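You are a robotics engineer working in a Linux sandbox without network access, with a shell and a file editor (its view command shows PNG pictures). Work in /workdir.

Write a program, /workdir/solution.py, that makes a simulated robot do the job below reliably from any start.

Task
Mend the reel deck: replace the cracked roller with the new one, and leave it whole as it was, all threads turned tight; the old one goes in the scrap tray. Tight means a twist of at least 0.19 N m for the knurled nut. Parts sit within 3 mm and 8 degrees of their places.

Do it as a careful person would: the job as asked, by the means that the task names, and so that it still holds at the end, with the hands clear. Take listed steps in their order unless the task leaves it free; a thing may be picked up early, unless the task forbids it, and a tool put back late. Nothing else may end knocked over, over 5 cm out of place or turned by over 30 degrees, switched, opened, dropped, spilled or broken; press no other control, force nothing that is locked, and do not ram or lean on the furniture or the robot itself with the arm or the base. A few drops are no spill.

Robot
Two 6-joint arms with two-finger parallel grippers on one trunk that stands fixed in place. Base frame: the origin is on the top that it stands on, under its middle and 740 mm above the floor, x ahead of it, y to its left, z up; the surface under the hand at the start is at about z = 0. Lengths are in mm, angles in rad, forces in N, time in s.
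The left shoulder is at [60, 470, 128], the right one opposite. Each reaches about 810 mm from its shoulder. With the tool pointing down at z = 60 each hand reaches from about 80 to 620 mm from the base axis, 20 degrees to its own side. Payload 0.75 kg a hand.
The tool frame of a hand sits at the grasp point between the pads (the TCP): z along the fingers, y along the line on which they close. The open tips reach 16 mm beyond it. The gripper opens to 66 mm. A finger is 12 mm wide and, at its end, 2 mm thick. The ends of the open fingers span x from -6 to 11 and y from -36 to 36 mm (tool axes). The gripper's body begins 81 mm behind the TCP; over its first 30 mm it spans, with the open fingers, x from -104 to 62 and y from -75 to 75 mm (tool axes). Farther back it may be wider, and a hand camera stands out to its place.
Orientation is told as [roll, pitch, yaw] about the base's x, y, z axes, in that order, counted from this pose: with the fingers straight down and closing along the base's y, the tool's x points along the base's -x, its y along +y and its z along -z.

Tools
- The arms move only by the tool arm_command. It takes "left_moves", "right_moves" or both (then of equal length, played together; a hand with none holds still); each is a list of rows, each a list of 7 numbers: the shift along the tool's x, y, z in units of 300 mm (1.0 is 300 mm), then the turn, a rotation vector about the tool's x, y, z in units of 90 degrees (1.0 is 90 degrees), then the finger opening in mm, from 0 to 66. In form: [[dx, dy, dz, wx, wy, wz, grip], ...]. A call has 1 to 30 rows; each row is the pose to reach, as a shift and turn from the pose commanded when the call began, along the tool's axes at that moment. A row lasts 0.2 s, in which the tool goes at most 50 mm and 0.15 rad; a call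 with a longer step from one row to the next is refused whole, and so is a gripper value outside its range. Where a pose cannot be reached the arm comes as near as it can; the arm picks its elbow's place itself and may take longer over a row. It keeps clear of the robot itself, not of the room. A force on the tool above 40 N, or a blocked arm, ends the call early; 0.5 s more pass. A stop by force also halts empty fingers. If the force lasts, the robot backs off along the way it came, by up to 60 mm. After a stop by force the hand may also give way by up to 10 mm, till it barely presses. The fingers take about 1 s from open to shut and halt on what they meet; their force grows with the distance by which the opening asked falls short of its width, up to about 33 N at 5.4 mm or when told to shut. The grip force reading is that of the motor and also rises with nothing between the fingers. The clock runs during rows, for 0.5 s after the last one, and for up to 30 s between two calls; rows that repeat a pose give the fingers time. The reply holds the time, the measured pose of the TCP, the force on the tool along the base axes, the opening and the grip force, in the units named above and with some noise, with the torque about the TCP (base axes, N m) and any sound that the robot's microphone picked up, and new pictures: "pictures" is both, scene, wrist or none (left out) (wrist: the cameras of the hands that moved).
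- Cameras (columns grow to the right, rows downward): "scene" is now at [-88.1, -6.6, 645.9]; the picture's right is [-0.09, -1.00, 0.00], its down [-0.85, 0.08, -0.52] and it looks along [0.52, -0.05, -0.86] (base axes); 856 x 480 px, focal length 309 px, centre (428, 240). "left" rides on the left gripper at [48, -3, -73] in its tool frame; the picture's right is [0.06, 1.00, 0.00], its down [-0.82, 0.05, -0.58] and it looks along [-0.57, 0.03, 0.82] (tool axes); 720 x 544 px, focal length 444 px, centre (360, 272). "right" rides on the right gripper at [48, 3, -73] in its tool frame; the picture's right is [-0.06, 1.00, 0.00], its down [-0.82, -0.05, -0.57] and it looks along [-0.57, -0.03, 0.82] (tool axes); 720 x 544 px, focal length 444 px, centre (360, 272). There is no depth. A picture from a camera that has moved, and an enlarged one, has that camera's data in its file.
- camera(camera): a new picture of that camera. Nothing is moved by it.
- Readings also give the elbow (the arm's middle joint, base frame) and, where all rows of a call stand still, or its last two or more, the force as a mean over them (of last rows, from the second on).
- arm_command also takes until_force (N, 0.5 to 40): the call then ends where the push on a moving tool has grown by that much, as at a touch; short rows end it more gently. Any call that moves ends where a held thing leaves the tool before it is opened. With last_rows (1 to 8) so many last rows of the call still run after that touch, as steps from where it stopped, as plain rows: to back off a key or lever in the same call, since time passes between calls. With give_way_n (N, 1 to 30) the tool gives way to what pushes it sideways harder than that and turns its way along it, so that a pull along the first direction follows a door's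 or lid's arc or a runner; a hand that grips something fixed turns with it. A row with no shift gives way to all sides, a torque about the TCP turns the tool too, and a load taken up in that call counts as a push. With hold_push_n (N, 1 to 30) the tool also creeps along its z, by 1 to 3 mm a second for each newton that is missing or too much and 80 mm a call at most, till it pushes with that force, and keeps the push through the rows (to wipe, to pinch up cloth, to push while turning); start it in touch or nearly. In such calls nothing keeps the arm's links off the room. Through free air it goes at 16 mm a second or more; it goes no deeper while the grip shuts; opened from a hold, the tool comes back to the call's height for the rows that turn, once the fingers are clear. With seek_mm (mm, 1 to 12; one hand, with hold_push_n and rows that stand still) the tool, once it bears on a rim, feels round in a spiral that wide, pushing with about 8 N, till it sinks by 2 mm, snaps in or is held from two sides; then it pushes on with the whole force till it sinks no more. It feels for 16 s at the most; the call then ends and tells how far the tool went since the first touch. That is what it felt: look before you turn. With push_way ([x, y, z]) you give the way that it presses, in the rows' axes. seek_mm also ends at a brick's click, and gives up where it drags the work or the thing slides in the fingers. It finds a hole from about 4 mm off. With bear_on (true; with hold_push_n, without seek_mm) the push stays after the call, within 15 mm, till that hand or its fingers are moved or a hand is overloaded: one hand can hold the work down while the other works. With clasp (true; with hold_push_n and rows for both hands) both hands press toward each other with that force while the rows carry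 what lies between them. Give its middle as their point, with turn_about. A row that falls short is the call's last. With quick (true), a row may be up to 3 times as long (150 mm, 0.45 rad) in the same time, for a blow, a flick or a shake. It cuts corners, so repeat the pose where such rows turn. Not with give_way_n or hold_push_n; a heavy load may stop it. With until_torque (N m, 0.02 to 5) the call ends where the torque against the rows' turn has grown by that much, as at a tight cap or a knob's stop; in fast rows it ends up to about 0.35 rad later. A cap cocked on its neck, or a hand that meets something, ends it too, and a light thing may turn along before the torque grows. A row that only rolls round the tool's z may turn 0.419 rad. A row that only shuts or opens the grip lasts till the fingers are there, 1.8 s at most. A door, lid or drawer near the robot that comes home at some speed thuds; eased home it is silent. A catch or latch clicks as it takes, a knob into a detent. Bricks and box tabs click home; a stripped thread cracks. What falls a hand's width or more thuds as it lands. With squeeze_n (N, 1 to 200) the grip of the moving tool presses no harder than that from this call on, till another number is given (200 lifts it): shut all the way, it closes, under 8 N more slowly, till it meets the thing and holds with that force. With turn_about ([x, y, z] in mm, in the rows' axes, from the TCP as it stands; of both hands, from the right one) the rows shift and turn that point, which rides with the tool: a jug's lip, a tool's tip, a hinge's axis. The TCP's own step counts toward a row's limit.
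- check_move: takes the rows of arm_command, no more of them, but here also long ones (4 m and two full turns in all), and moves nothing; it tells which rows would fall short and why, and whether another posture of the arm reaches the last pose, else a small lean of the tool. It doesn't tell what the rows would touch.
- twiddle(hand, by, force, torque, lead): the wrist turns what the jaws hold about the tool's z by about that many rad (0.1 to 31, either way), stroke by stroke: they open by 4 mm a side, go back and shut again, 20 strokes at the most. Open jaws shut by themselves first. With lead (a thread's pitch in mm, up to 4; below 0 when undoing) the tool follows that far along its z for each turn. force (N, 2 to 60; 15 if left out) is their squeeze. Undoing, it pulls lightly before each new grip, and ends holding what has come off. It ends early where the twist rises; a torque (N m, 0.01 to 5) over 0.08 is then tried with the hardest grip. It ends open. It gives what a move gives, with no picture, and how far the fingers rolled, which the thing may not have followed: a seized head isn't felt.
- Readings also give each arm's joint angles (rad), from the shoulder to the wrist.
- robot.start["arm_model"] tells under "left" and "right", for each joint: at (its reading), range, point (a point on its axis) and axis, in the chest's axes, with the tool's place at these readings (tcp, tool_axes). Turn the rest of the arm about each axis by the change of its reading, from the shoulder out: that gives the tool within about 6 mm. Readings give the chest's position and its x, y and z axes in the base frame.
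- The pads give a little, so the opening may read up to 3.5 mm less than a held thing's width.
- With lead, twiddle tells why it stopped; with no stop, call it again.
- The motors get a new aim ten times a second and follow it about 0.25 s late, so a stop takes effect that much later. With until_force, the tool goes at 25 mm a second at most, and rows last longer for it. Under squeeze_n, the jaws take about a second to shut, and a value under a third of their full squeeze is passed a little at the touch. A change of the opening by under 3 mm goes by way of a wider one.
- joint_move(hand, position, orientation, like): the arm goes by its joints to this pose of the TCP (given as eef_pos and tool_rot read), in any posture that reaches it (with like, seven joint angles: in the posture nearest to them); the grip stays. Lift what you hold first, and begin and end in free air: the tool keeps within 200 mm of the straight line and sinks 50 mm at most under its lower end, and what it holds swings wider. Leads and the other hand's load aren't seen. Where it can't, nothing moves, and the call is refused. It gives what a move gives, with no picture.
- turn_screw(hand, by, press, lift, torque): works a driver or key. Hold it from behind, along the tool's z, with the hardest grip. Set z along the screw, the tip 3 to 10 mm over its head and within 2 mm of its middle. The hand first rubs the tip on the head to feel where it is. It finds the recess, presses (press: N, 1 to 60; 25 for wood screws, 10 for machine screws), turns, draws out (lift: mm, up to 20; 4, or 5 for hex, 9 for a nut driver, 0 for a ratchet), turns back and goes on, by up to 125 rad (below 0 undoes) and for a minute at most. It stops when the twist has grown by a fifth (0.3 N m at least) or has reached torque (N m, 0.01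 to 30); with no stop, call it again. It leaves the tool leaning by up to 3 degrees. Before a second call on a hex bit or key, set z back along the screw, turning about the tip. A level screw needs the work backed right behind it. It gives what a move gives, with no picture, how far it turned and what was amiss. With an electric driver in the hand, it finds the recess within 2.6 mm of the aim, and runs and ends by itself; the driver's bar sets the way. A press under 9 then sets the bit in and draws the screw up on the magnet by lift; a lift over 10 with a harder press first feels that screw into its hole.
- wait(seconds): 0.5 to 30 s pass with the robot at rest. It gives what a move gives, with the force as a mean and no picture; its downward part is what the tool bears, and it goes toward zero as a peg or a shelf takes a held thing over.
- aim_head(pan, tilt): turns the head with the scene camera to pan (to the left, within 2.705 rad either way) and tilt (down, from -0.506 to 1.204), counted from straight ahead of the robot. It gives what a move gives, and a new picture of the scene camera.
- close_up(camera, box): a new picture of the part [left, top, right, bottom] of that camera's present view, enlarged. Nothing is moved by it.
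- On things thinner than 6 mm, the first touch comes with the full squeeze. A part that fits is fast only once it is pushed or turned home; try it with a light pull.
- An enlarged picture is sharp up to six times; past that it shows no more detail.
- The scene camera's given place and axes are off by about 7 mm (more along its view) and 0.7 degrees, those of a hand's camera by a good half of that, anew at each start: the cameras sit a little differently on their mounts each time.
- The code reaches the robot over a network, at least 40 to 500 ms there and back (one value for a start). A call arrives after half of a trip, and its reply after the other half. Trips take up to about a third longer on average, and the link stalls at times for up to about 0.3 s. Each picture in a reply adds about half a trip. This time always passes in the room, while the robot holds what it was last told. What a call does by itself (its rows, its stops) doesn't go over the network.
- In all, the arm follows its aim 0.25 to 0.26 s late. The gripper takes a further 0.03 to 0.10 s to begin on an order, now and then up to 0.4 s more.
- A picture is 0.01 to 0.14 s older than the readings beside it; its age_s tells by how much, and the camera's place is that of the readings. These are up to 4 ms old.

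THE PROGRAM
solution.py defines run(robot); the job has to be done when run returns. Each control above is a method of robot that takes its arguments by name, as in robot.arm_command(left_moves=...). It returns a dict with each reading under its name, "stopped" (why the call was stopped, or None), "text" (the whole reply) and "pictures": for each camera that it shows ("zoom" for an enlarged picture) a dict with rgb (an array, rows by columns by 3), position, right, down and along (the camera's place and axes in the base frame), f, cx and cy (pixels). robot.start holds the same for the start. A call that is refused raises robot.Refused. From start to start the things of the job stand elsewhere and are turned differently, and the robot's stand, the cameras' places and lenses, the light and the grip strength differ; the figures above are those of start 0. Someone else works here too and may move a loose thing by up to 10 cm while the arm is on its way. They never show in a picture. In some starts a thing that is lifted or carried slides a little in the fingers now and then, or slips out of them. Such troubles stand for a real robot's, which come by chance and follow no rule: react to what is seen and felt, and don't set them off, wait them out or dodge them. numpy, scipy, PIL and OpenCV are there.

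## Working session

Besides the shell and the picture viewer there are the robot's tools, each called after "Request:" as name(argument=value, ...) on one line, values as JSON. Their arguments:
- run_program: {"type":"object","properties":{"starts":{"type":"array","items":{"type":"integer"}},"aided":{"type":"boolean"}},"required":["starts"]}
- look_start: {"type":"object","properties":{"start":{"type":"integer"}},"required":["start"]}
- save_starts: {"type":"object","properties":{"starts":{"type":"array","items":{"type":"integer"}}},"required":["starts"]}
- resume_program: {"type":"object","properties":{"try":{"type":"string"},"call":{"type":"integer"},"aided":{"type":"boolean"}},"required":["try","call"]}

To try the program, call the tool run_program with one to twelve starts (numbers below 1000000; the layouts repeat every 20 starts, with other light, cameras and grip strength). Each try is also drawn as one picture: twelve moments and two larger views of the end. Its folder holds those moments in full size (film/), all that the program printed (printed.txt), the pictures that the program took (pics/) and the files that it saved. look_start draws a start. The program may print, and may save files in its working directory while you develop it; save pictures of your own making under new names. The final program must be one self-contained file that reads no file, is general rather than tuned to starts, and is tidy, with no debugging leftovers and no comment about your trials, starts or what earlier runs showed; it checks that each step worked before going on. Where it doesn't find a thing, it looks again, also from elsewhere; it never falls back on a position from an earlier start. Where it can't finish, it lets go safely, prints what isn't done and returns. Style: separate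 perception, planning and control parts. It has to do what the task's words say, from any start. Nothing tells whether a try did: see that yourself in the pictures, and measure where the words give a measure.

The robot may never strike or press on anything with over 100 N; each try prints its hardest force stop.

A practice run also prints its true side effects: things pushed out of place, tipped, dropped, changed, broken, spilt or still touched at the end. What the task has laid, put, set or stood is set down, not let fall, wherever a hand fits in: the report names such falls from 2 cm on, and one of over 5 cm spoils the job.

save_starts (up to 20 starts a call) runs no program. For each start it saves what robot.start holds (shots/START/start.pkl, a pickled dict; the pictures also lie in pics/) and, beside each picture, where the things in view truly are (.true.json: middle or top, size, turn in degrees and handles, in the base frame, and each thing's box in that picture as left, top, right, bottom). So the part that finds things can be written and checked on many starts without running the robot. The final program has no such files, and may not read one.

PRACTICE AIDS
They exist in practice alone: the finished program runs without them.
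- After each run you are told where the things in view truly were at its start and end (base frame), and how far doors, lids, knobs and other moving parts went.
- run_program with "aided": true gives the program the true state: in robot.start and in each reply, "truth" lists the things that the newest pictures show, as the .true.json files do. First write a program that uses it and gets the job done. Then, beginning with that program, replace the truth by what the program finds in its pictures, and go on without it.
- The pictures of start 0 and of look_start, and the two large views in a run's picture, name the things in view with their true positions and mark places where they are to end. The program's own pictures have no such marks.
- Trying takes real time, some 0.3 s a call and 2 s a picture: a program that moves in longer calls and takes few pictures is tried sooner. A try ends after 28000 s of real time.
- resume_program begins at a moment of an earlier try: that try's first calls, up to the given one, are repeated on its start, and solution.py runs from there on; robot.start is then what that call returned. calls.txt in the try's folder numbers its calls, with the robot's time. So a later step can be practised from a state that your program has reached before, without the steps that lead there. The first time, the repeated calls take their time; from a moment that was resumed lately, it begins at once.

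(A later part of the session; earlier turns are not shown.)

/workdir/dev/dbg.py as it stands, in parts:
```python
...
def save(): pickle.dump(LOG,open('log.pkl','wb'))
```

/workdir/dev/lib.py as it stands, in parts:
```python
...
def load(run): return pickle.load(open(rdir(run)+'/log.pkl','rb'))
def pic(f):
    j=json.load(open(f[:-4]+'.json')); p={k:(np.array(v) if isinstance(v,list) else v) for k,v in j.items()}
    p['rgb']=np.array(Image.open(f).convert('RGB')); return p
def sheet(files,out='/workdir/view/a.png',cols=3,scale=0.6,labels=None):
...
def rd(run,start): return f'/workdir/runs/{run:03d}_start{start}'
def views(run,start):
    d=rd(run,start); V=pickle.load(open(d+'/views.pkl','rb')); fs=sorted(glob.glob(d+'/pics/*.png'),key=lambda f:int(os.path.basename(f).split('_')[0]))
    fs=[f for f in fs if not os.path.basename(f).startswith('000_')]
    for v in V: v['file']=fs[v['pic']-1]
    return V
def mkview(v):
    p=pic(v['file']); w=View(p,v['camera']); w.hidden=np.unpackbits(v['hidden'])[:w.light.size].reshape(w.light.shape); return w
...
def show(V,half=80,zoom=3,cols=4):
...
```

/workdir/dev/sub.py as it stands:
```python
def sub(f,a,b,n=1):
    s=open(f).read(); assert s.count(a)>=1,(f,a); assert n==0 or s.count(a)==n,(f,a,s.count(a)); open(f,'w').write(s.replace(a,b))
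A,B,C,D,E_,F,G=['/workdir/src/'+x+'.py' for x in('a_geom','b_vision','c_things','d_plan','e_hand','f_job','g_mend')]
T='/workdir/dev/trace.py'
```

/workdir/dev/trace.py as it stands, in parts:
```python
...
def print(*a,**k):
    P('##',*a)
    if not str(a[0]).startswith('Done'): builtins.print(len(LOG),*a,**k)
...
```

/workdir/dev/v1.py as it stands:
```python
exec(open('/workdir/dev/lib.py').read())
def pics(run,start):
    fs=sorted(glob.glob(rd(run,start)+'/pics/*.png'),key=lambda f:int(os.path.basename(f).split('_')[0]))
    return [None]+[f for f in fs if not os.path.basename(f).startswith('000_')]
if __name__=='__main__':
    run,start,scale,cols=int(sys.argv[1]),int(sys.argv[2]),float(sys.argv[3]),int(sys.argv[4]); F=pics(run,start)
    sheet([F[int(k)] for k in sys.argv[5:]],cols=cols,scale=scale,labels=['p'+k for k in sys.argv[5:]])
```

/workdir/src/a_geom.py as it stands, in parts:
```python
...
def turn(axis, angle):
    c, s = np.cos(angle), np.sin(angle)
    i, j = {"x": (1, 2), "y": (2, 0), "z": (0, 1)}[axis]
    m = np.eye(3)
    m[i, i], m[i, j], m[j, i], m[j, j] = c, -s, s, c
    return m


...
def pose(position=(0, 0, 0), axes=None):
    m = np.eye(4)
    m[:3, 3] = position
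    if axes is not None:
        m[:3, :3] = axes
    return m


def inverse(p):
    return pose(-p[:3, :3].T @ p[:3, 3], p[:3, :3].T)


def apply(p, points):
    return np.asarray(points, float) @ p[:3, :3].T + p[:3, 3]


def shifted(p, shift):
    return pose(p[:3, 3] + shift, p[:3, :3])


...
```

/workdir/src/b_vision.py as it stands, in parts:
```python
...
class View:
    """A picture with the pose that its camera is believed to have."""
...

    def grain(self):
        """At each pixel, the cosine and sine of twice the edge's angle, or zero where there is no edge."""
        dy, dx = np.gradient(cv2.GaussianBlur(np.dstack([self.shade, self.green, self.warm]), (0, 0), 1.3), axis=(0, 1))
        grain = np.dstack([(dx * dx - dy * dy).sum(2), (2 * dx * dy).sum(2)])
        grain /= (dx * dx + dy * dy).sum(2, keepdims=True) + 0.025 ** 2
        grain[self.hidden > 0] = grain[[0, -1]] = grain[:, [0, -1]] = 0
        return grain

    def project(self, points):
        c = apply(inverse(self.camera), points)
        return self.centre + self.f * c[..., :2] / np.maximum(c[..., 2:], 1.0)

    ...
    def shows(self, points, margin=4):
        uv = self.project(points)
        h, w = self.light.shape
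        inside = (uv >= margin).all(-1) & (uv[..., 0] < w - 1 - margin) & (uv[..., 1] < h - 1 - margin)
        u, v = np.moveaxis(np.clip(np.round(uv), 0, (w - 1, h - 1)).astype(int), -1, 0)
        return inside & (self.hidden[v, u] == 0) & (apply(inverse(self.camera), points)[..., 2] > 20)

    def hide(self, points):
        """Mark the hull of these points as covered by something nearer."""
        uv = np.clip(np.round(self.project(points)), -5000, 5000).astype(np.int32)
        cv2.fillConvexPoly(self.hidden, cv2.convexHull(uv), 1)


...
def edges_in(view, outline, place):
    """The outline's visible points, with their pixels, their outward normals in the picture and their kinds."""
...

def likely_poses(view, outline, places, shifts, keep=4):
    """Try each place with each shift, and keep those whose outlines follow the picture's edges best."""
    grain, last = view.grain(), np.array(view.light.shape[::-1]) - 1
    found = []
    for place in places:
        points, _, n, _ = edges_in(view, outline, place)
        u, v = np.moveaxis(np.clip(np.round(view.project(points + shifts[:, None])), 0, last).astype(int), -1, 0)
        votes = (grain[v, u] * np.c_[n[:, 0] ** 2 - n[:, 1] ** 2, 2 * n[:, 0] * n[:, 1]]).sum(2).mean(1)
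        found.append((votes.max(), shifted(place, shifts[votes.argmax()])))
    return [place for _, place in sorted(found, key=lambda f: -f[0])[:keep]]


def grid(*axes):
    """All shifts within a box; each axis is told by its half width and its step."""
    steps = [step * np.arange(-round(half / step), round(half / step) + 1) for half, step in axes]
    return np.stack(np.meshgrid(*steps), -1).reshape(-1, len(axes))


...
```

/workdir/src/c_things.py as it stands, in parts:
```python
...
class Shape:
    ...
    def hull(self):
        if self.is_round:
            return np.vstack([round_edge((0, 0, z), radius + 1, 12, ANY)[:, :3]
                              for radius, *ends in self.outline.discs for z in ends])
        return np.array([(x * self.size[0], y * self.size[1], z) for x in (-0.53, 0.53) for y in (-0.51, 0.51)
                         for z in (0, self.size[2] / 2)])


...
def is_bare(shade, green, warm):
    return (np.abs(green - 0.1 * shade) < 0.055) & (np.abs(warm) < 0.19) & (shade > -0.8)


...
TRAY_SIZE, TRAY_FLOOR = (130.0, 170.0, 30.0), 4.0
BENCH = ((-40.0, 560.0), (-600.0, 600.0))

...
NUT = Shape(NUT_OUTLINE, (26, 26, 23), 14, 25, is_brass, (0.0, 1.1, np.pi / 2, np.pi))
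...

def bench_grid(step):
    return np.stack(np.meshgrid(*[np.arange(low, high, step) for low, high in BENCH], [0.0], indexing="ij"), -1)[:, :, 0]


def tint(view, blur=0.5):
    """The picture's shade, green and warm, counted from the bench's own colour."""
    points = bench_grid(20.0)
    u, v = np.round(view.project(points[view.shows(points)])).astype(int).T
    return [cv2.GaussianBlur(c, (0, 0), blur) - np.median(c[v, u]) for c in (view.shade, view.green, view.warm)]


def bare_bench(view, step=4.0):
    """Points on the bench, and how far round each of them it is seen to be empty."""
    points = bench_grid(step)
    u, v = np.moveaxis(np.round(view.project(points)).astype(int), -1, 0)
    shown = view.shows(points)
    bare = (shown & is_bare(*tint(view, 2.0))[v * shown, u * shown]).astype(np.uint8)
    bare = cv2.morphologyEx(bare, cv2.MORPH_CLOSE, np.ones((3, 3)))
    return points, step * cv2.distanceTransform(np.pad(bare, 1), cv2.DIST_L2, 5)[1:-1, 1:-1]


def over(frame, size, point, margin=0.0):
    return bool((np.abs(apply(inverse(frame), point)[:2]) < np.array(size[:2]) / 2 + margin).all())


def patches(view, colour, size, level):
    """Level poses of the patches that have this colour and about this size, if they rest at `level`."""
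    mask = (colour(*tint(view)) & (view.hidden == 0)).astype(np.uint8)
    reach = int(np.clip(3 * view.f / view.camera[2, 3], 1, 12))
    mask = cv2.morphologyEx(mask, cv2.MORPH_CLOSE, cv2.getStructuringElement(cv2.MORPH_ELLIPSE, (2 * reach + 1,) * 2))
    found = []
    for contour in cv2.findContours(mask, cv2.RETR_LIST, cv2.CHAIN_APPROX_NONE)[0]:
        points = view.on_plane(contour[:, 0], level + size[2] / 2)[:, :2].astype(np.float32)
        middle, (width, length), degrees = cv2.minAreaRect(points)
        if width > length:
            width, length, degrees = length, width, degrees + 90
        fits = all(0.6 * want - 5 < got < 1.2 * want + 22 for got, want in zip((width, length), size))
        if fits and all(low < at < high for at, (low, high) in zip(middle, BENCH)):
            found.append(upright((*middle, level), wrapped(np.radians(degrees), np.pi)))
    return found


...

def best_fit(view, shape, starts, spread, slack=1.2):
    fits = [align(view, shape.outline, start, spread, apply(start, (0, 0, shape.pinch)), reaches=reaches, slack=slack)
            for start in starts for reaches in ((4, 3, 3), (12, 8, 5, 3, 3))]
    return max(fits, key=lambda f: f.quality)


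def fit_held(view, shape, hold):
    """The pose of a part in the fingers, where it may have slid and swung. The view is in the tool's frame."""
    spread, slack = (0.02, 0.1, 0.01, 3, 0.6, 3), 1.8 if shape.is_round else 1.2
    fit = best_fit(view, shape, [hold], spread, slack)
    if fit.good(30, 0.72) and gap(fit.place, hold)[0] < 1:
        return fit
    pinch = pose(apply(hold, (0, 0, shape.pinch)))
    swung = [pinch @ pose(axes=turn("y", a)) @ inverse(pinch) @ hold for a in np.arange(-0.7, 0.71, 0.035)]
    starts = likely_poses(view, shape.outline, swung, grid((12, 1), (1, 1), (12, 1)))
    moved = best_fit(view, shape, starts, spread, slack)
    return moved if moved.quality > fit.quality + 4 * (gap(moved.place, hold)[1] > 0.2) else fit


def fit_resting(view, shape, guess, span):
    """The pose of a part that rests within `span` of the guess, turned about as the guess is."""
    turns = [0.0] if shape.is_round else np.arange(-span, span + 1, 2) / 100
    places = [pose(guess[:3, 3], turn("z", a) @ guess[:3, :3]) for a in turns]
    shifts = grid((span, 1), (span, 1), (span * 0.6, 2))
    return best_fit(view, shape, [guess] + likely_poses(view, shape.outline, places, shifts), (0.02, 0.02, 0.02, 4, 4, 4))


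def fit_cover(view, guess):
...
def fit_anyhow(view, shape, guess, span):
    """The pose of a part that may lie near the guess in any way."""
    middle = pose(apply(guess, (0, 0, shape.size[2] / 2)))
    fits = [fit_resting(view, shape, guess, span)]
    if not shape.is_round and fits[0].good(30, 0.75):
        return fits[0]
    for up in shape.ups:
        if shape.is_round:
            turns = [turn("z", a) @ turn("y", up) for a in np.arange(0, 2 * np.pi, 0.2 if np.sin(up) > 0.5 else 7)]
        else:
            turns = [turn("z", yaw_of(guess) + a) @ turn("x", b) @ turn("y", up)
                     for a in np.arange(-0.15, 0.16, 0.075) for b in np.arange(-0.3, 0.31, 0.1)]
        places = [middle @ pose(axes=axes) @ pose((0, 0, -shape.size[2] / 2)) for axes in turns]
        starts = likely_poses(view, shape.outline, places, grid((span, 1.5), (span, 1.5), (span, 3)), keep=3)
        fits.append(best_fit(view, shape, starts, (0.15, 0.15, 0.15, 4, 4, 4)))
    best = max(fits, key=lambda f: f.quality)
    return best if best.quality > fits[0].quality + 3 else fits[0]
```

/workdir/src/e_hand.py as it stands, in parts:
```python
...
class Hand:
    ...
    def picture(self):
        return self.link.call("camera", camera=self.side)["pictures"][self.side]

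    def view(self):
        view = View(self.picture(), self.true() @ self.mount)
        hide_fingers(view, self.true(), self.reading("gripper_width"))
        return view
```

View /workdir/view/a.png

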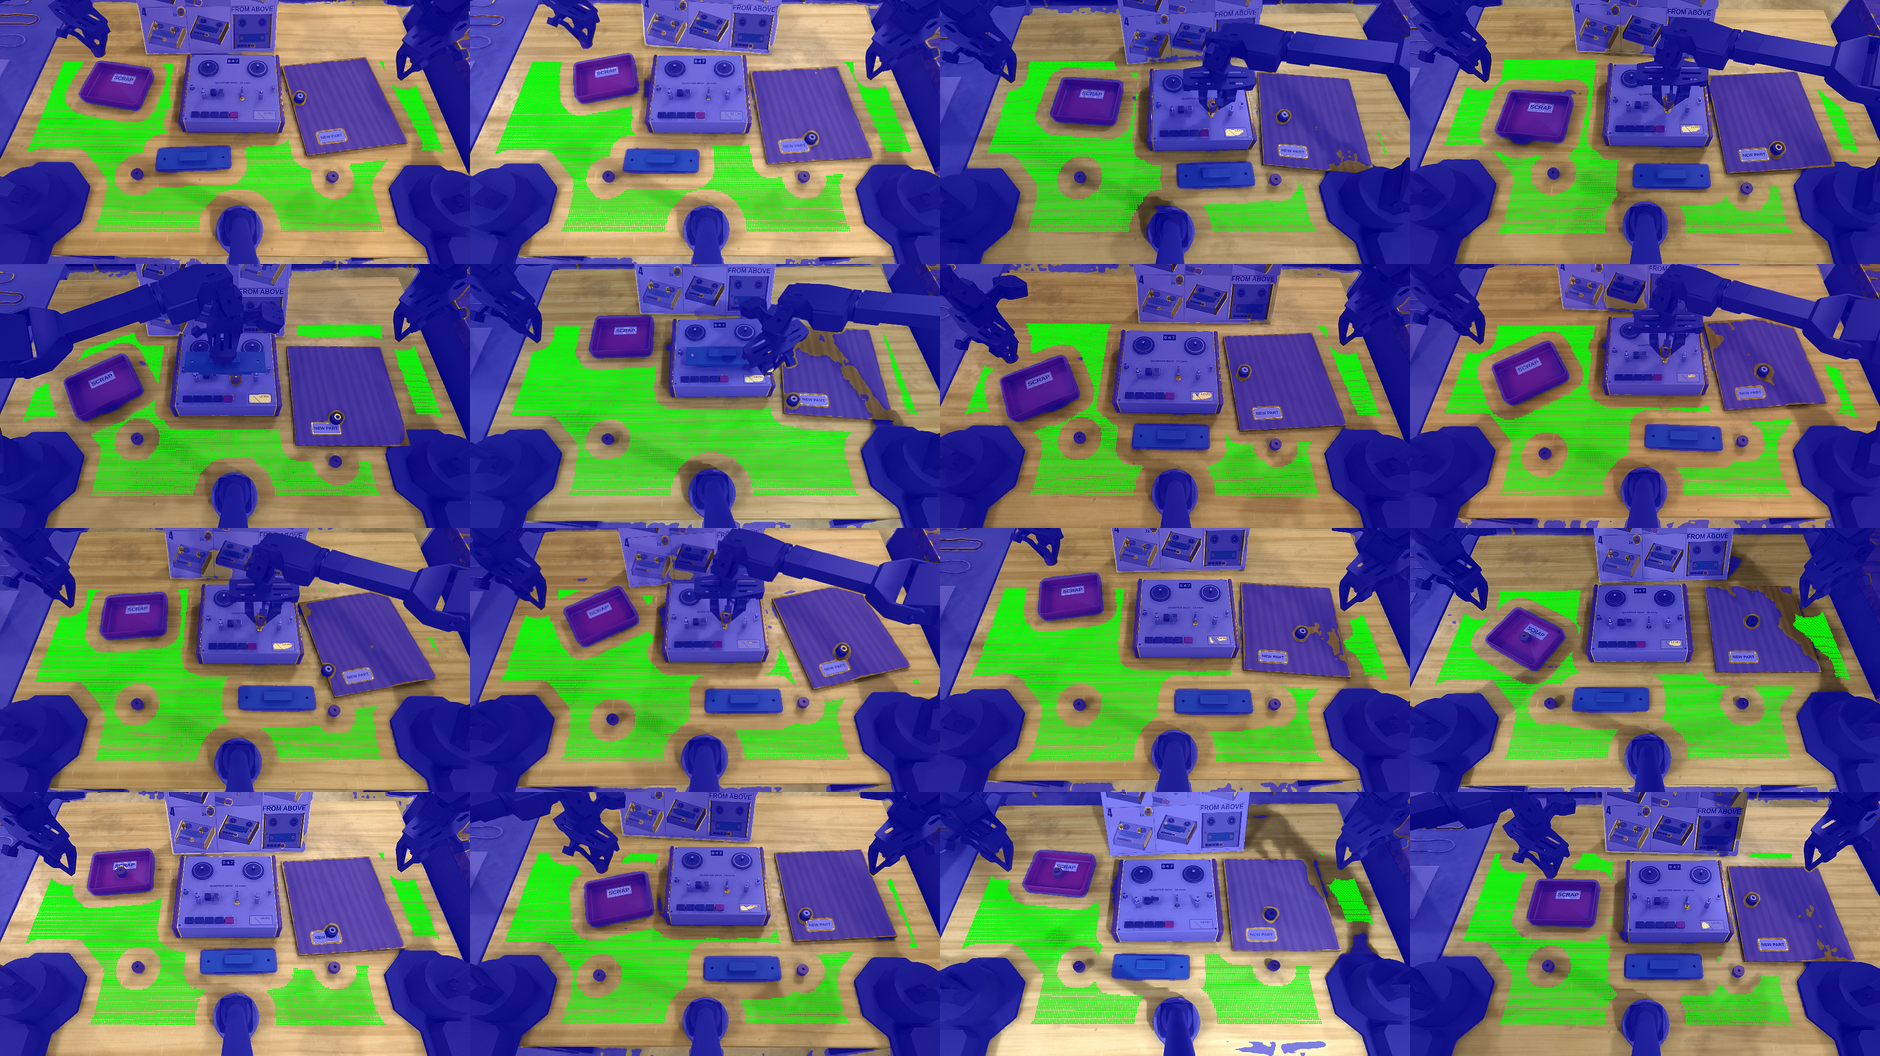

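```bash
cd /workdir && sed -i 's/np.abs(green - 0.1 \* shade) < 0.055/np.abs(green - 0.08 * shade) < 0.055/' src/c_things.py && cat > dev/v4.py <<'EOF'
__name__='x'
exec(open('/workdir/dev/v1.py').read())
R={}
for run,start in [(16,s) for s in (1,3,8,13,15,16,17,18,19)]+[(13,2),(13,4),(13,6),(13,7),(13,10),(13,11),(13,12)]:
    row={}
    for v in views(run,start):
        if v['fn']!='fit_resting' or 'zoom' in v['file'] or v['found']<0.65*v['shown'] or v['found']<30: continue
        w=mkview(v); sh=globals()[v['args'][0]]; side=v['file'][-9:-4].strip('_')
        m=np.zeros(w.light.shape,np.uint8); cv2.fillConvexPoly(m,cv2.convexHull(np.round(w.project(apply(v['place'],sh.hull()))).astype(np.int32)),1)
        ins=(cv2.erode(m,np.ones((9,9)))>0)&(w.hidden==0); out=(cv2.dilate(m,np.ones((81,81)))>0)&(cv2.dilate(m,np.ones((15,15)))==0)&(w.hidden==0)
        f=lambda k:[np.median(c[k]) for c in (w.shade,w.green,w.warm)]
        key=(v['args'][0],'low' if v['place'][2,3]<40 else 'deck')
        R.setdefault(key,[]).append(f(ins)+f(out))
for k,a in R.items():
    a=np.array(a); print(k,len(a)); print('   in ',np.percentile(a[:,:3],[0,5,50,95,100],axis=0).T.ravel()); print('   out',np.percentile(a[:,3:],[0,5,50,95,100],axis=0).T.ravel()); print('   dif',np.percentile(a[:,:3]-a[:,3:],[0,5,50,95,100],axis=0).T.ravel())
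EOF
python3 dev/v4.py
```

```text
('NUT', 'deck') 257
   in  [ 3.59  3.77  4.07  4.72  5.07 -0.37 -0.35 -0.29 -0.2  -0.14  0.72  0.88  1.07  1.22  1.23]
   out [ 4.42  4.48  4.66  4.92  5.07 -0.01  0.07  0.33  0.48  0.52 -0.46 -0.41 -0.22  0.03  0.06]
   dif [-1.09 -0.9  -0.59 -0.06  0.14 -0.79 -0.75 -0.67 -0.36 -0.24  0.87  0.98  1.38  1.49  1.53]
('NUT', 'low') 97
   in  [ 3.7   3.93  4.2   4.57  4.64 -0.38 -0.37 -0.3  -0.24 -0.22  0.93  0.98  1.12  1.21  1.24]
   out [ 4.54  4.77  4.91  5.07  5.17 -0.26 -0.25 -0.18 -0.12 -0.11  0.34  0.39  0.51  0.6   0.63]
   dif [-1.18 -1.02 -0.7  -0.39 -0.22 -0.16 -0.14 -0.13 -0.11 -0.11  0.55  0.57  0.61  0.65  0.68]
('COVER', 'deck') 48
   in  [ 4.35  4.46  4.63  4.8   4.85  0.29  0.32  0.45  0.54  0.54 -0.49 -0.48 -0.33 -0.18 -0.17]
   out [ 4.32  4.49  4.86  5.01  5.07 -0.16 -0.14 -0.07 -0.    0.    0.05  0.06  0.18  0.29  0.35]
   dif [-0.39 -0.34 -0.23  0.01  0.19  0.46  0.46  0.52  0.55  0.56 -0.6  -0.59 -0.53 -0.48 -0.46]
('COVER', 'low') 48
   in  [ 4.39  4.45  4.64  4.85  4.89  0.29  0.31  0.44  0.54  0.54 -0.49 -0.48 -0.32 -0.17 -0.16]
   out [ 4.58  4.73  4.94  5.1   5.12 -0.25 -0.24 -0.17 -0.11 -0.11  0.4   0.4   0.5   0.6   0.61]
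   dif [-0.44 -0.4  -0.29 -0.16 -0.14  0.54  0.55  0.61  0.66  0.67 -0.91 -0.9  -0.85 -0.76 -0.75]
('OLD_ROLLER', 'deck') 34
   in  [ 4.34  4.36  4.49  4.66  4.73 -0.43 -0.41 -0.35 -0.27 -0.26  0.6   0.62  0.74  0.84  0.87]
   out [ 4.99  5.    5.13  5.3   5.31 -0.12 -0.12 -0.04  0.01  0.02  0.03  0.03  0.13  0.24  0.25]
   dif [-0.7  -0.68 -0.64 -0.58 -0.56 -0.33 -0.33 -0.29 -0.26 -0.26  0.54  0.55  0.6   0.67  0.68]
('OLD_ROLLER', 'low') 43
   in  [ 4.18  4.22  4.48  4.6   4.68 -0.43 -0.41 -0.33 -0.27 -0.24  0.54  0.6   0.73  0.85  0.88]
   out [ 4.29  4.39  4.78  5.04  5.13 -1.11 -1.05 -0.2  -0.12 -0.12  0.37  0.37  0.55  1.19  1.26]
   dif [-0.64 -0.58 -0.41  0.01  0.03 -0.19 -0.19 -0.14  0.66  0.73 -0.45 -0.38  0.22  0.26  0.26]
('NEW_ROLLER', 'low') 39
   in  [ 3.74  3.78  4.08  4.26  4.33 -0.14 -0.14 -0.08 -0.01 -0.01  0.02  0.03  0.16  0.24  0.25]
   out [ 4.58  4.63  4.74  4.91  4.98 -0.32 -0.32 -0.26 -0.2  -0.19  0.47  0.47  0.59  0.68  0.68]
   dif [-0.9  -0.85 -0.65 -0.55 -0.54  0.15  0.16  0.19  0.19  0.19 -0.46 -0.46 -0.44 -0.42 -0.42]
('NEW_ROLLER', 'deck') 16
   in  [ 3.89  3.91  4.11  4.18  4.18 -0.13 -0.11 -0.07 -0.01 -0.    0.02  0.02  0.15  0.21  0.24]
   out [ 4.97  4.97  5.15  5.27  5.32 -0.11 -0.09 -0.05  0.01  0.01  0.03  0.03  0.15  0.2   0.23]
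   dif [-1.18 -1.16 -1.06 -1.03 -1.02 -0.02 -0.02 -0.02 -0.02 -0.01 -0.   -0.    0.    0.01  0.01]
```

```bash
cd /workdir && cat > dev/v5.py <<'EOF'
__name__='x'
exec(open('/workdir/dev/v1.py').read())
import time
S=pickle.load(open(rd(16,9)+'/snaps.pkl','rb'))[2]; deck=S['deck']; cover=S['parts'][2][0]
V=[v for v in views(16,9) if v['fn']=='fit_anyhow' and v['pic'] in (29,34,39,42,46,51,58,63) ]
out=[]
for v in V:
    w=mkview(v); g=v['args'][1]
    w.hide(apply(cover,grid((28,28),(92,92),(0,1))+(0,0,13)))
    t=time.time(); f=fit_anyhow(w,NUT,g,20)
    print(v['pic'],f.found,f.shown,apply(inverse(deck)@f.place,(0,0,11.5)),(inverse(deck)@f.place)[:3,2],round(time.time()-t,1))
    v.update(place=f.place,found=f.found,shown=f.shown,hidden=np.packbits(w.hidden)); out.append(v)
show(out,half=70,zoom=3)
for run,start in [(16,s) for s in (1,3,8,13,14,15,16,17,18,19)]+[(13,2),(13,4),(13,6),(13,7),(13,10),(13,11)]:
    v=[View(pic(f)) for f in pics(run,start)[1:3] if 'zoom' in f][0]
    p=bench_grid(20.); u,vv=np.round(v.project(p[v.shows(p)])).astype(int).T; print(start,np.array([np.median(c[vv,u]) for c in (v.shade,v.green,v.warm)]))
EOF
python3 dev/v5.py
```

```text
29 43 83 [ -54.42 -112.97   85.78] [-0.   -1.    0.04] 6.0
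34 36 70 [-54.57 -97.84  60.49] [0.76 0.55 0.34] 6.1
39 43 83 [ -59.49 -112.6    93.6 ] [-0.   -1.    0.04] 6.1
42 42 83 [ -58.9 -112.3   76.9] [-0.   -0.99  0.1 ] 6.3
46 38 70 [-36.59 -90.39  55.87] [-0.8  -0.59  0.1 ] 5.6
51 51 73 [-97.78 -98.19  78.14] [-0.99  0.   -0.1 ] 6.3
58 40 92 [-51.07 -96.48  53.88] [0.62 0.55 0.57] 6.0
63 43 92 [-51.84 -96.11  54.19] [0.68 0.47 0.56] 6.1
1 [ 4.94 -0.21  0.57]
3 [ 5.07 -0.17  0.44]
8 [ 4.85 -0.15  0.44]
13 [ 4.87 -0.18  0.53]
14 [ 4.79 -0.18  0.47]
15 [ 4.91 -0.12  0.4 ]
16 [ 4.78 -0.22  0.58]
17 [ 4.84 -0.25  0.62]
18 [ 4.85 -0.18  0.55]
19 [ 4.89 -0.19  0.53]
2 [ 4.9  -0.19  0.54]
4 [ 4.79 -0.16  0.48]
6 [ 5.07 -0.17  0.44]
7 [ 4.93 -0.18  0.5 ]
10 [ 5.03 -0.12  0.37]
11 [ 4.9  -0.16  0.44]
```

View /workdir/view/a.png

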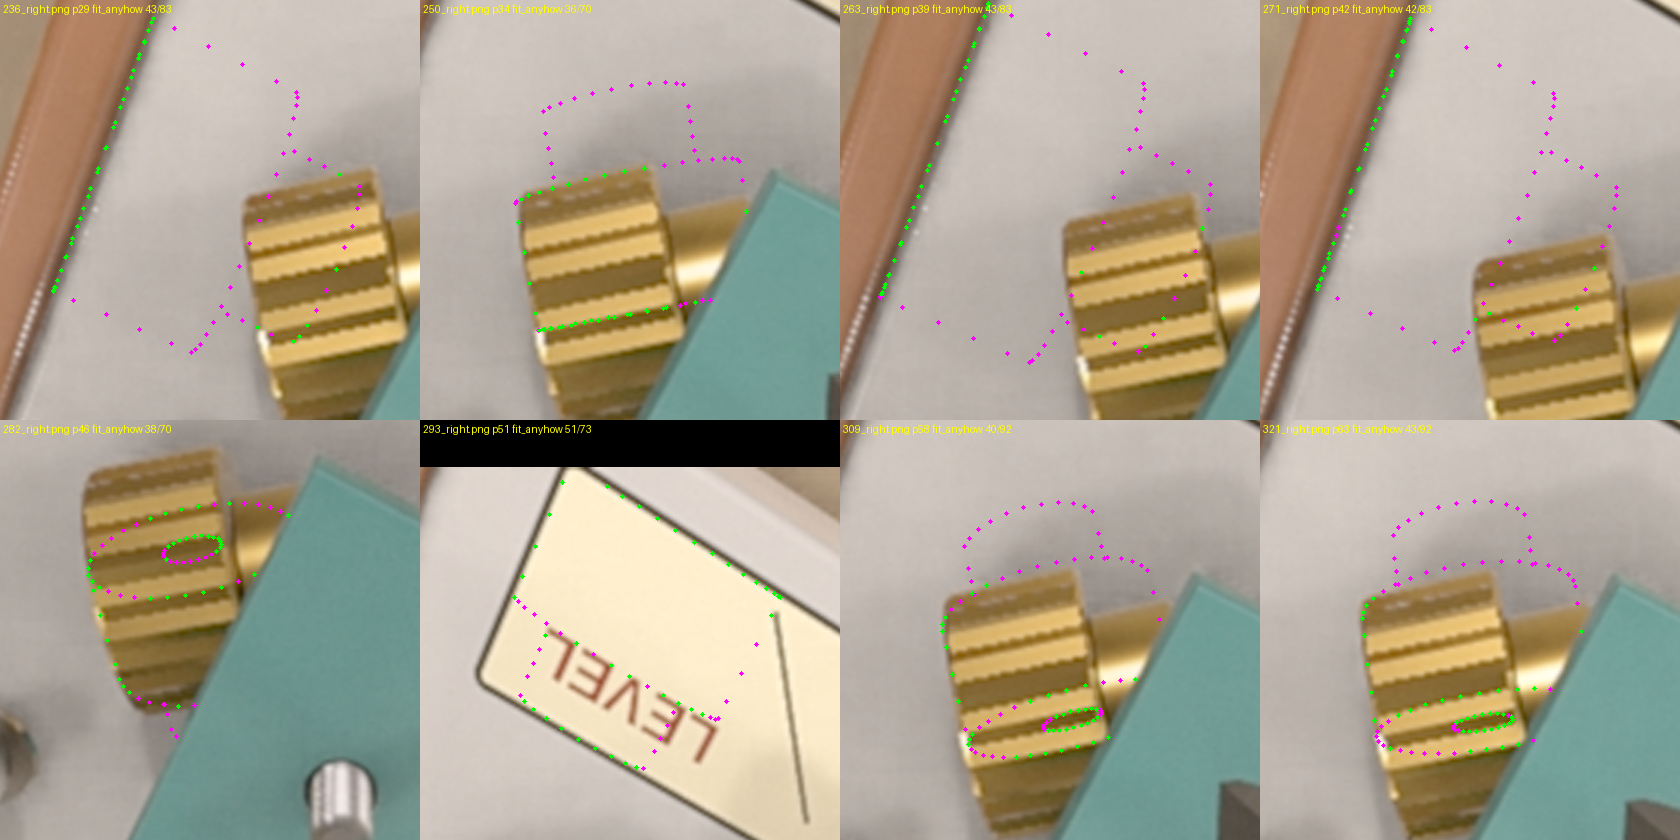

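```bash
cd /workdir && python3 - <<'EOF'
exec(open('dev/sub.py').read())
sub(B,'''def likely_poses(view, outline, places, shifts, keep=4):
    """Try each place with each shift, and keep those whose outlines follow the picture's edges best."""
    grain, last = view.grain(), np.array(view.light.shape[::-1]) - 1
    found = []
    for place in places:
        points, _, n, _ = edges_in(view, outline, place)
        u, v = np.moveaxis(np.clip(np.round(view.project(points + shifts[:, None])), 0, last).astype(int), -1, 0)
        votes = (grain[v, u] * np.c_[n[:, 0] ** 2 - n[:, 1] ** 2, 2 * n[:, 0] * n[:, 1]]).sum(2).mean(1)
        found.append((votes.max(), shifted(place, shifts[votes.argmax()])))
    return [place for _, place in sorted(found, key=lambda f: -f[0])[:keep]]
''','''def likely_poses(view, cues, outline, places, shifts, keep=4):
    """Try each place with each shift, and keep those whose outlines follow the picture's cues best."""
    found = []
    for place in places:
        points, _, n, _ = edges_in(view, outline, place)
        expected = np.c_[n[:, 0] ** 2 - n[:, 1] ** 2, 2 * n[:, 0] * n[:, 1], -n, np.ones(len(n))]
        votes = np.einsum("spc,pc->s", view.sample(cues, points + shifts[:, None]), expected) / len(n)
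        found.append((votes.max(), shifted(place, shifts[votes.argmax()])))
    return [place for _, place in sorted(found, key=lambda f: -f[0])[:keep]]
''')
sub(B,'''    def grain(self):
        """At each pixel, the cosine and sine of twice the edge's angle, or zero where there is no edge."""
        dy, dx = np.gradient(cv2.GaussianBlur(np.dstack([self.shade, self.green, self.warm]), (0, 0), 1.3), axis=(0, 1))
        grain = np.dstack([(dx * dx - dy * dy).sum(2), (2 * dx * dy).sum(2)])
        grain /= (dx * dx + dy * dy).sum(2, keepdims=True) + 0.025 ** 2
        grain[self.hidden > 0] = grain[[0, -1]] = grain[:, [0, -1]] = 0
        return grain
''','''    def cues(self, mask):
        """At each pixel, the cosine and sine of twice the edge's angle, then a colour mask's slope and value."""
        dy, dx = np.gradient(cv2.GaussianBlur(np.dstack([self.shade, self.green, self.warm]), (0, 0), 1.3), axis=(0, 1))
        grain = np.dstack([(dx * dx - dy * dy).sum(2), (2 * dx * dy).sum(2)])
        grain /= (dx * dx + dy * dy).sum(2, keepdims=True) + 0.025 ** 2
        soft = cv2.GaussianBlur(mask.astype(np.float32), (0, 0), 2.5)
        cues = np.dstack([grain, 6 * np.dstack(np.gradient(soft)[::-1]), soft / 2])
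        cues[self.hidden > 0] = cues[[0, -1]] = cues[:, [0, -1]] = 0
        return cues

    def sample(self, image, points):
        last = np.array(self.light.shape[::-1]) - 1
        u, v = np.moveaxis(np.clip(np.round(self.project(points)), 0, last).astype(int), -1, 0)
        return image[v, u]
''')
sub(B,'''        u, v = np.moveaxis(np.clip(np.round(uv), 0, (w - 1, h - 1)).astype(int), -1, 0)
        return inside & (self.hidden[v, u] == 0) & (apply(inverse(self.camera), points)[..., 2] > 20)
''','''        return inside & (self.sample(self.hidden, points) == 0) & (apply(inverse(self.camera), points)[..., 2] > 20)
''')
s=open(C).read()
a=s.index('def bench_grid'); b=s.index('def over(')
s=s[:a]+'''def tint(view, blur=0.5):
    """The picture's shade, green and warm, counted from the colour that pale wood has in it."""
    channels = np.dstack([view.shade, view.green, view.warm])
    samples = channels[::8, ::8].reshape(-1, 3)
    wooden = samples[(np.abs(samples - PALE_WOOD) < (0.6, 0.11, 0.19)).all(1)]
    return np.moveaxis(cv2.GaussianBlur(channels, (0, 0), blur) - np.median([*wooden, *[PALE_WOOD] * 99], 0), -1, 0)


def colour_mask(view, colour, near):
    """The pixels that have this colour, with small gaps closed, for things about as far away as a point."""
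    reach = int(np.clip(3 * view.f / np.linalg.norm(near - view.camera[:3, 3]), 1, 12))
    mask = (colour(*tint(view)) & (view.hidden == 0)).astype(np.uint8)
    return cv2.morphologyEx(mask, cv2.MORPH_CLOSE, cv2.getStructuringElement(cv2.MORPH_ELLIPSE, (2 * reach + 1,) * 2))


def bare_bench(view, step=4.0):
    """Points on the bench, and how far round each of them it is seen to be empty."""
    points = np.stack(np.meshgrid(*[np.arange(*ends, step) for ends in BENCH], [0.0], indexing="ij"), -1)[:, :, 0]
    bare = (view.shows(points) & view.sample(is_bare(*tint(view, 2.0)), points)).astype(np.uint8)
    bare = cv2.morphologyEx(bare, cv2.MORPH_CLOSE, np.ones((3, 3)))
    return points, step * cv2.distanceTransform(np.pad(bare, 1), cv2.DIST_L2, 5)[1:-1, 1:-1]


'''+s[b:]
open(C,'w').write(s)
sub(C,'''    mask = (colour(*tint(view)) & (view.hidden == 0)).astype(np.uint8)
    reach = int(np.clip(3 * view.f / view.camera[2, 3], 1, 12))
    mask = cv2.morphologyEx(mask, cv2.MORPH_CLOSE, cv2.getStructuringElement(cv2.MORPH_ELLIPSE, (2 * reach + 1,) * 2))
    found = []
''','''    mask, found = colour_mask(view, colour, view.camera[:3, 3] * (1, 1, 0)), []
''')
sub(C,'''BENCH = (''','''PALE_WOOD = (4.95, -0.18, 0.5)
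BENCH = (''')
sub(C,'''    starts = likely_poses(view, shape.outline, swung, grid((12, 1), (1, 1), (12, 1)))
''','''    starts = likely_poses(view, cues_for(view, shape, hold), shape.outline, swung, grid((12, 1), (1, 1), (12, 1)))
''')
sub(C,'''    shifts = grid((span, 1), (span, 1), (span * 0.6, 2))
    return best_fit(view, shape, [guess] + likely_poses(view, shape.outline, places, shifts), (0.02, 0.02, 0.02, 4, 4, 4))
''','''    shifts = grid((span, 1), (span, 1), (span * 0.6, 2))
    starts = likely_poses(view, cues_for(view, shape, guess), shape.outline, places, shifts)
    return best_fit(view, shape, [guess] + starts, (0.02, 0.02, 0.02, 4, 4, 4))
''')
sub(C,'''        starts = likely_poses(view, shape.outline, places, grid((span, 1.5), (span, 1.5), (span, 3)), keep=3)
''','''        starts = likely_poses(view, cues, shape.outline, places, grid((span, 1.5), (span, 1.5), (15, 3)), keep=3)
''')
sub(C,'''    middle = pose(apply(guess, (0, 0, shape.size[2] / 2)))
    fits =''','''    middle, cues = pose(apply(guess, (0, 0, shape.size[2] / 2))), cues_for(view, shape, guess)
    fits =''')
sub(C,'''def best_fit(''','''def cues_for(view, shape, guess):
    return view.cues(colour_mask(view, shape.colour, guess[:3, 3]))


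def coloured_share(view, shape, place):
    """How much of a part in this pose has its colour in the picture."""
    hull = shape.hull()
    points = apply(place, hull.mean(0) + np.array([0.4, 0.6, 0.8])[:, None, None] * (hull - hull.mean(0)))
    shown = view.shows(points)
    return (view.sample(colour_mask(view, shape.colour, place[:3, 3]), points) * shown).sum() / max(shown.sum(), 1)


def best_fit(''')
EOF
python3 dev/v5.py | head -8
cat > dev/v6.py <<'EOF'
__name__='x'
exec(open('/workdir/dev/v1.py').read())
R={}
for run,start in [(16,s) for s in (1,3,8,13,15,16,17,18,19)]+[(13,2),(13,4),(13,6),(13,7),(13,10),(13,11),(13,12),(15,9)]:
    for v in views(run,start):
        if v['fn']!='fit_resting' or 'zoom' in v['file'] or v['found']<0.65*v['shown'] or v['found']<30: continue
        w=mkview(v); sh=globals()[v['args'][0]]
        key=(v['args'][0],'low' if v['place'][2,3]<40 else 'deck')
        R.setdefault(key,[]).append((coloured_share(w,sh,v['place']),run,start,v['pic']))
for k,a in R.items():
    print(k,len(a),np.percentile([x[0] for x in a],[0,5,25,50,100]),[x[1:] for x in sorted(a)[:3]])
EOF
python3 dev/v6.py
```

```text
29 21 65 [-45.99 -91.93  61.96] [-0.    0.01  1.  ] 3.6
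34 18 61 [-47.29 -92.17  66.36] [-0.    0.01  1.  ] 3.6
39 27 67 [-47.27 -93.09  62.22] [0.04 0.19 0.98] 3.3
42 31 67 [-56.02 -99.49  68.61] [0.75 0.58 0.31] 3.5
46 36 69 [-38.58 -90.24  60.96] [-0.79 -0.61  0.09] 3.8
51 26 36 [-64.87 -90.35 112.34] [-0.03  0.99  0.1 ] 3.5
58 19 61 [-47.75 -92.44  68.07] [-0.    0.01  1.  ] 3.5
63 33 56 [-46.64 -93.83  46.15] [0.75 0.6  0.28] 3.7
('NUT', 'deck') 257 [0.82 0.83 0.86 0.91 1.  ] [(13, 6, 87), (13, 7, 90), (16, 8, 93)]
('NUT', 'low') 106 [0.87 0.88 1.   1.   1.  ] [(13, 7, 68), (16, 16, 75), (16, 8, 83)]
('COVER', 'deck') 48 [1. 1. 1. 1. 1.] [(13, 2, 24), (13, 2, 25), (13, 2, 68)]
('COVER', 'low') 48 [1. 1. 1. 1. 1.] [(13, 2, 30), (13, 2, 55), (13, 2, 56)]
('OLD_ROLLER', 'deck') 34 [0.1  0.33 0.73 0.9  1.  ] [(13, 11, 32), (13, 6, 31), (16, 3, 36)]
('OLD_ROLLER', 'low') 43 [0.69 0.81 0.94 1.   1.  ] [(13, 10, 36), (16, 15, 53), (13, 6, 36)]
('NEW_ROLLER', 'low') 39 [0.06 0.08 0.11 0.21 0.9 ] [(13, 2, 47), (13, 6, 42), (13, 11, 49)]
('NEW_ROLLER', 'deck') 16 [0.17 0.22 0.28 0.36 1.  ] [(13, 6, 49), (13, 2, 54), (16, 18, 54)]Traceback (most recent call last):
  File "/workdir/dev/v5.py", line 16, in <module>
    p=bench_grid(20.); u,vv=np.round(v.project(p[v.shows(p)])).astype(int).T; print(start,np.array([np.median(c[vv,u]) for c in (v.shade,v.green,v.warm)]))
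      ^^^^^^^^^^
NameError: name 'bench_grid' is not defined
```

View /workdir/view/a.png

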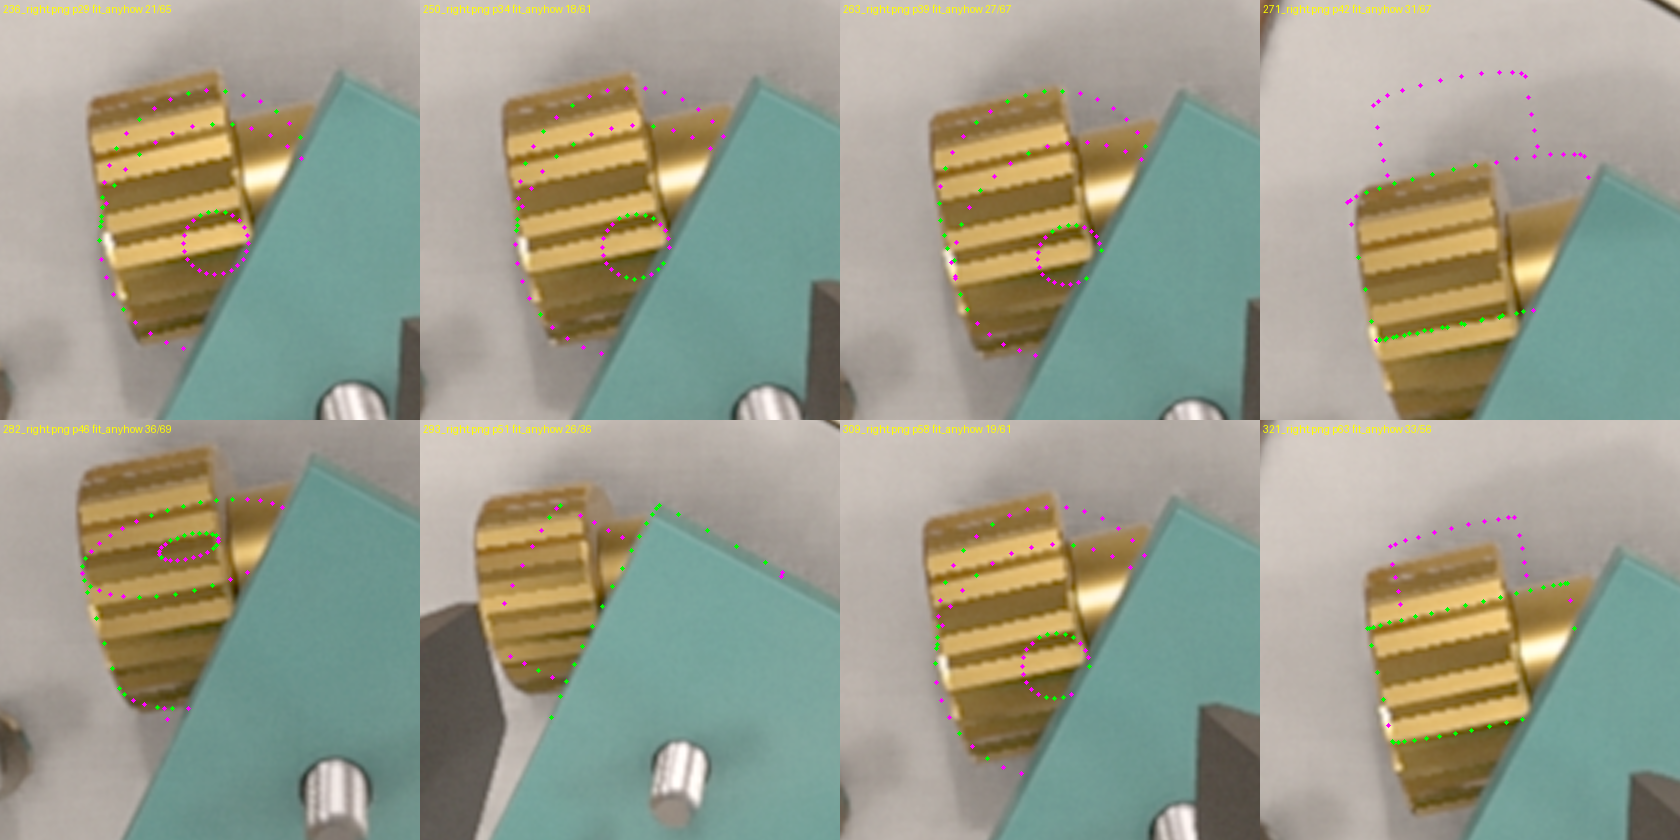

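```bash
cd /workdir && cat > dev/v7.py <<'EOF'
__name__='x'
exec(open('/workdir/dev/v1.py').read())
S=pickle.load(open(rd(16,9)+'/snaps.pkl','rb'))[2]; deck=S['deck']; cover=S['parts'][2][0]
V=[v for v in views(16,9) if v['fn']=='fit_anyhow' and v['pic'] in (29,42,46,51) ]
out=[];ms=[]
for v in V:
    w=mkview(v); w.hide(apply(cover,grid((28,28),(92,92),(0,1))+(0,0,13)))
    g=deck@pose((-51,-94,75.3),turn('z',np.radians(-52))@turn('y',np.pi/2))@pose((0,0,-11.5))
    f=best_fit(w,NUT,[g],(0.15,0.15,0.15,4,4,4))
    print(v['pic'],f.found,f.shown,apply(inverse(deck)@f.place,(0,0,11.5)),(inverse(deck)@f.place)[:3,2])
    out.append(dict(v,place=f.place,found=f.found,shown=f.shown,hidden=np.packbits(w.hidden)))
    m=colour_mask(w,is_brass,g[:3,3]); im=w.rgb.copy(); im[m>0]=(0,0,255); ms.append(im)
show(out,half=80,zoom=3); os.system('cp view/a.png view/b.png'); sheet(ms,cols=4,scale=0.66)
a,b=Image.open('view/b.png'),Image.open('view/a.png'); W=Image.new('RGB',(a.width,a.height+b.height)); W.paste(a,(0,0)); W.paste(b,(0,a.height)); W.save('view/a.png')
EOF
python3 dev/v7.py
```

```text
29 30 44 [-50.31 -93.64  72.81] [ 0.62 -0.79  0.02]
42 41 57 [-49.77 -94.14  72.09] [ 0.6  -0.8   0.06]
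46 32 52 [-50.22 -93.59  73.33] [ 0.61 -0.79 -0.  ]
51 35 49 [-50.18 -93.63  74.05] [ 0.62 -0.79  0.01]
```

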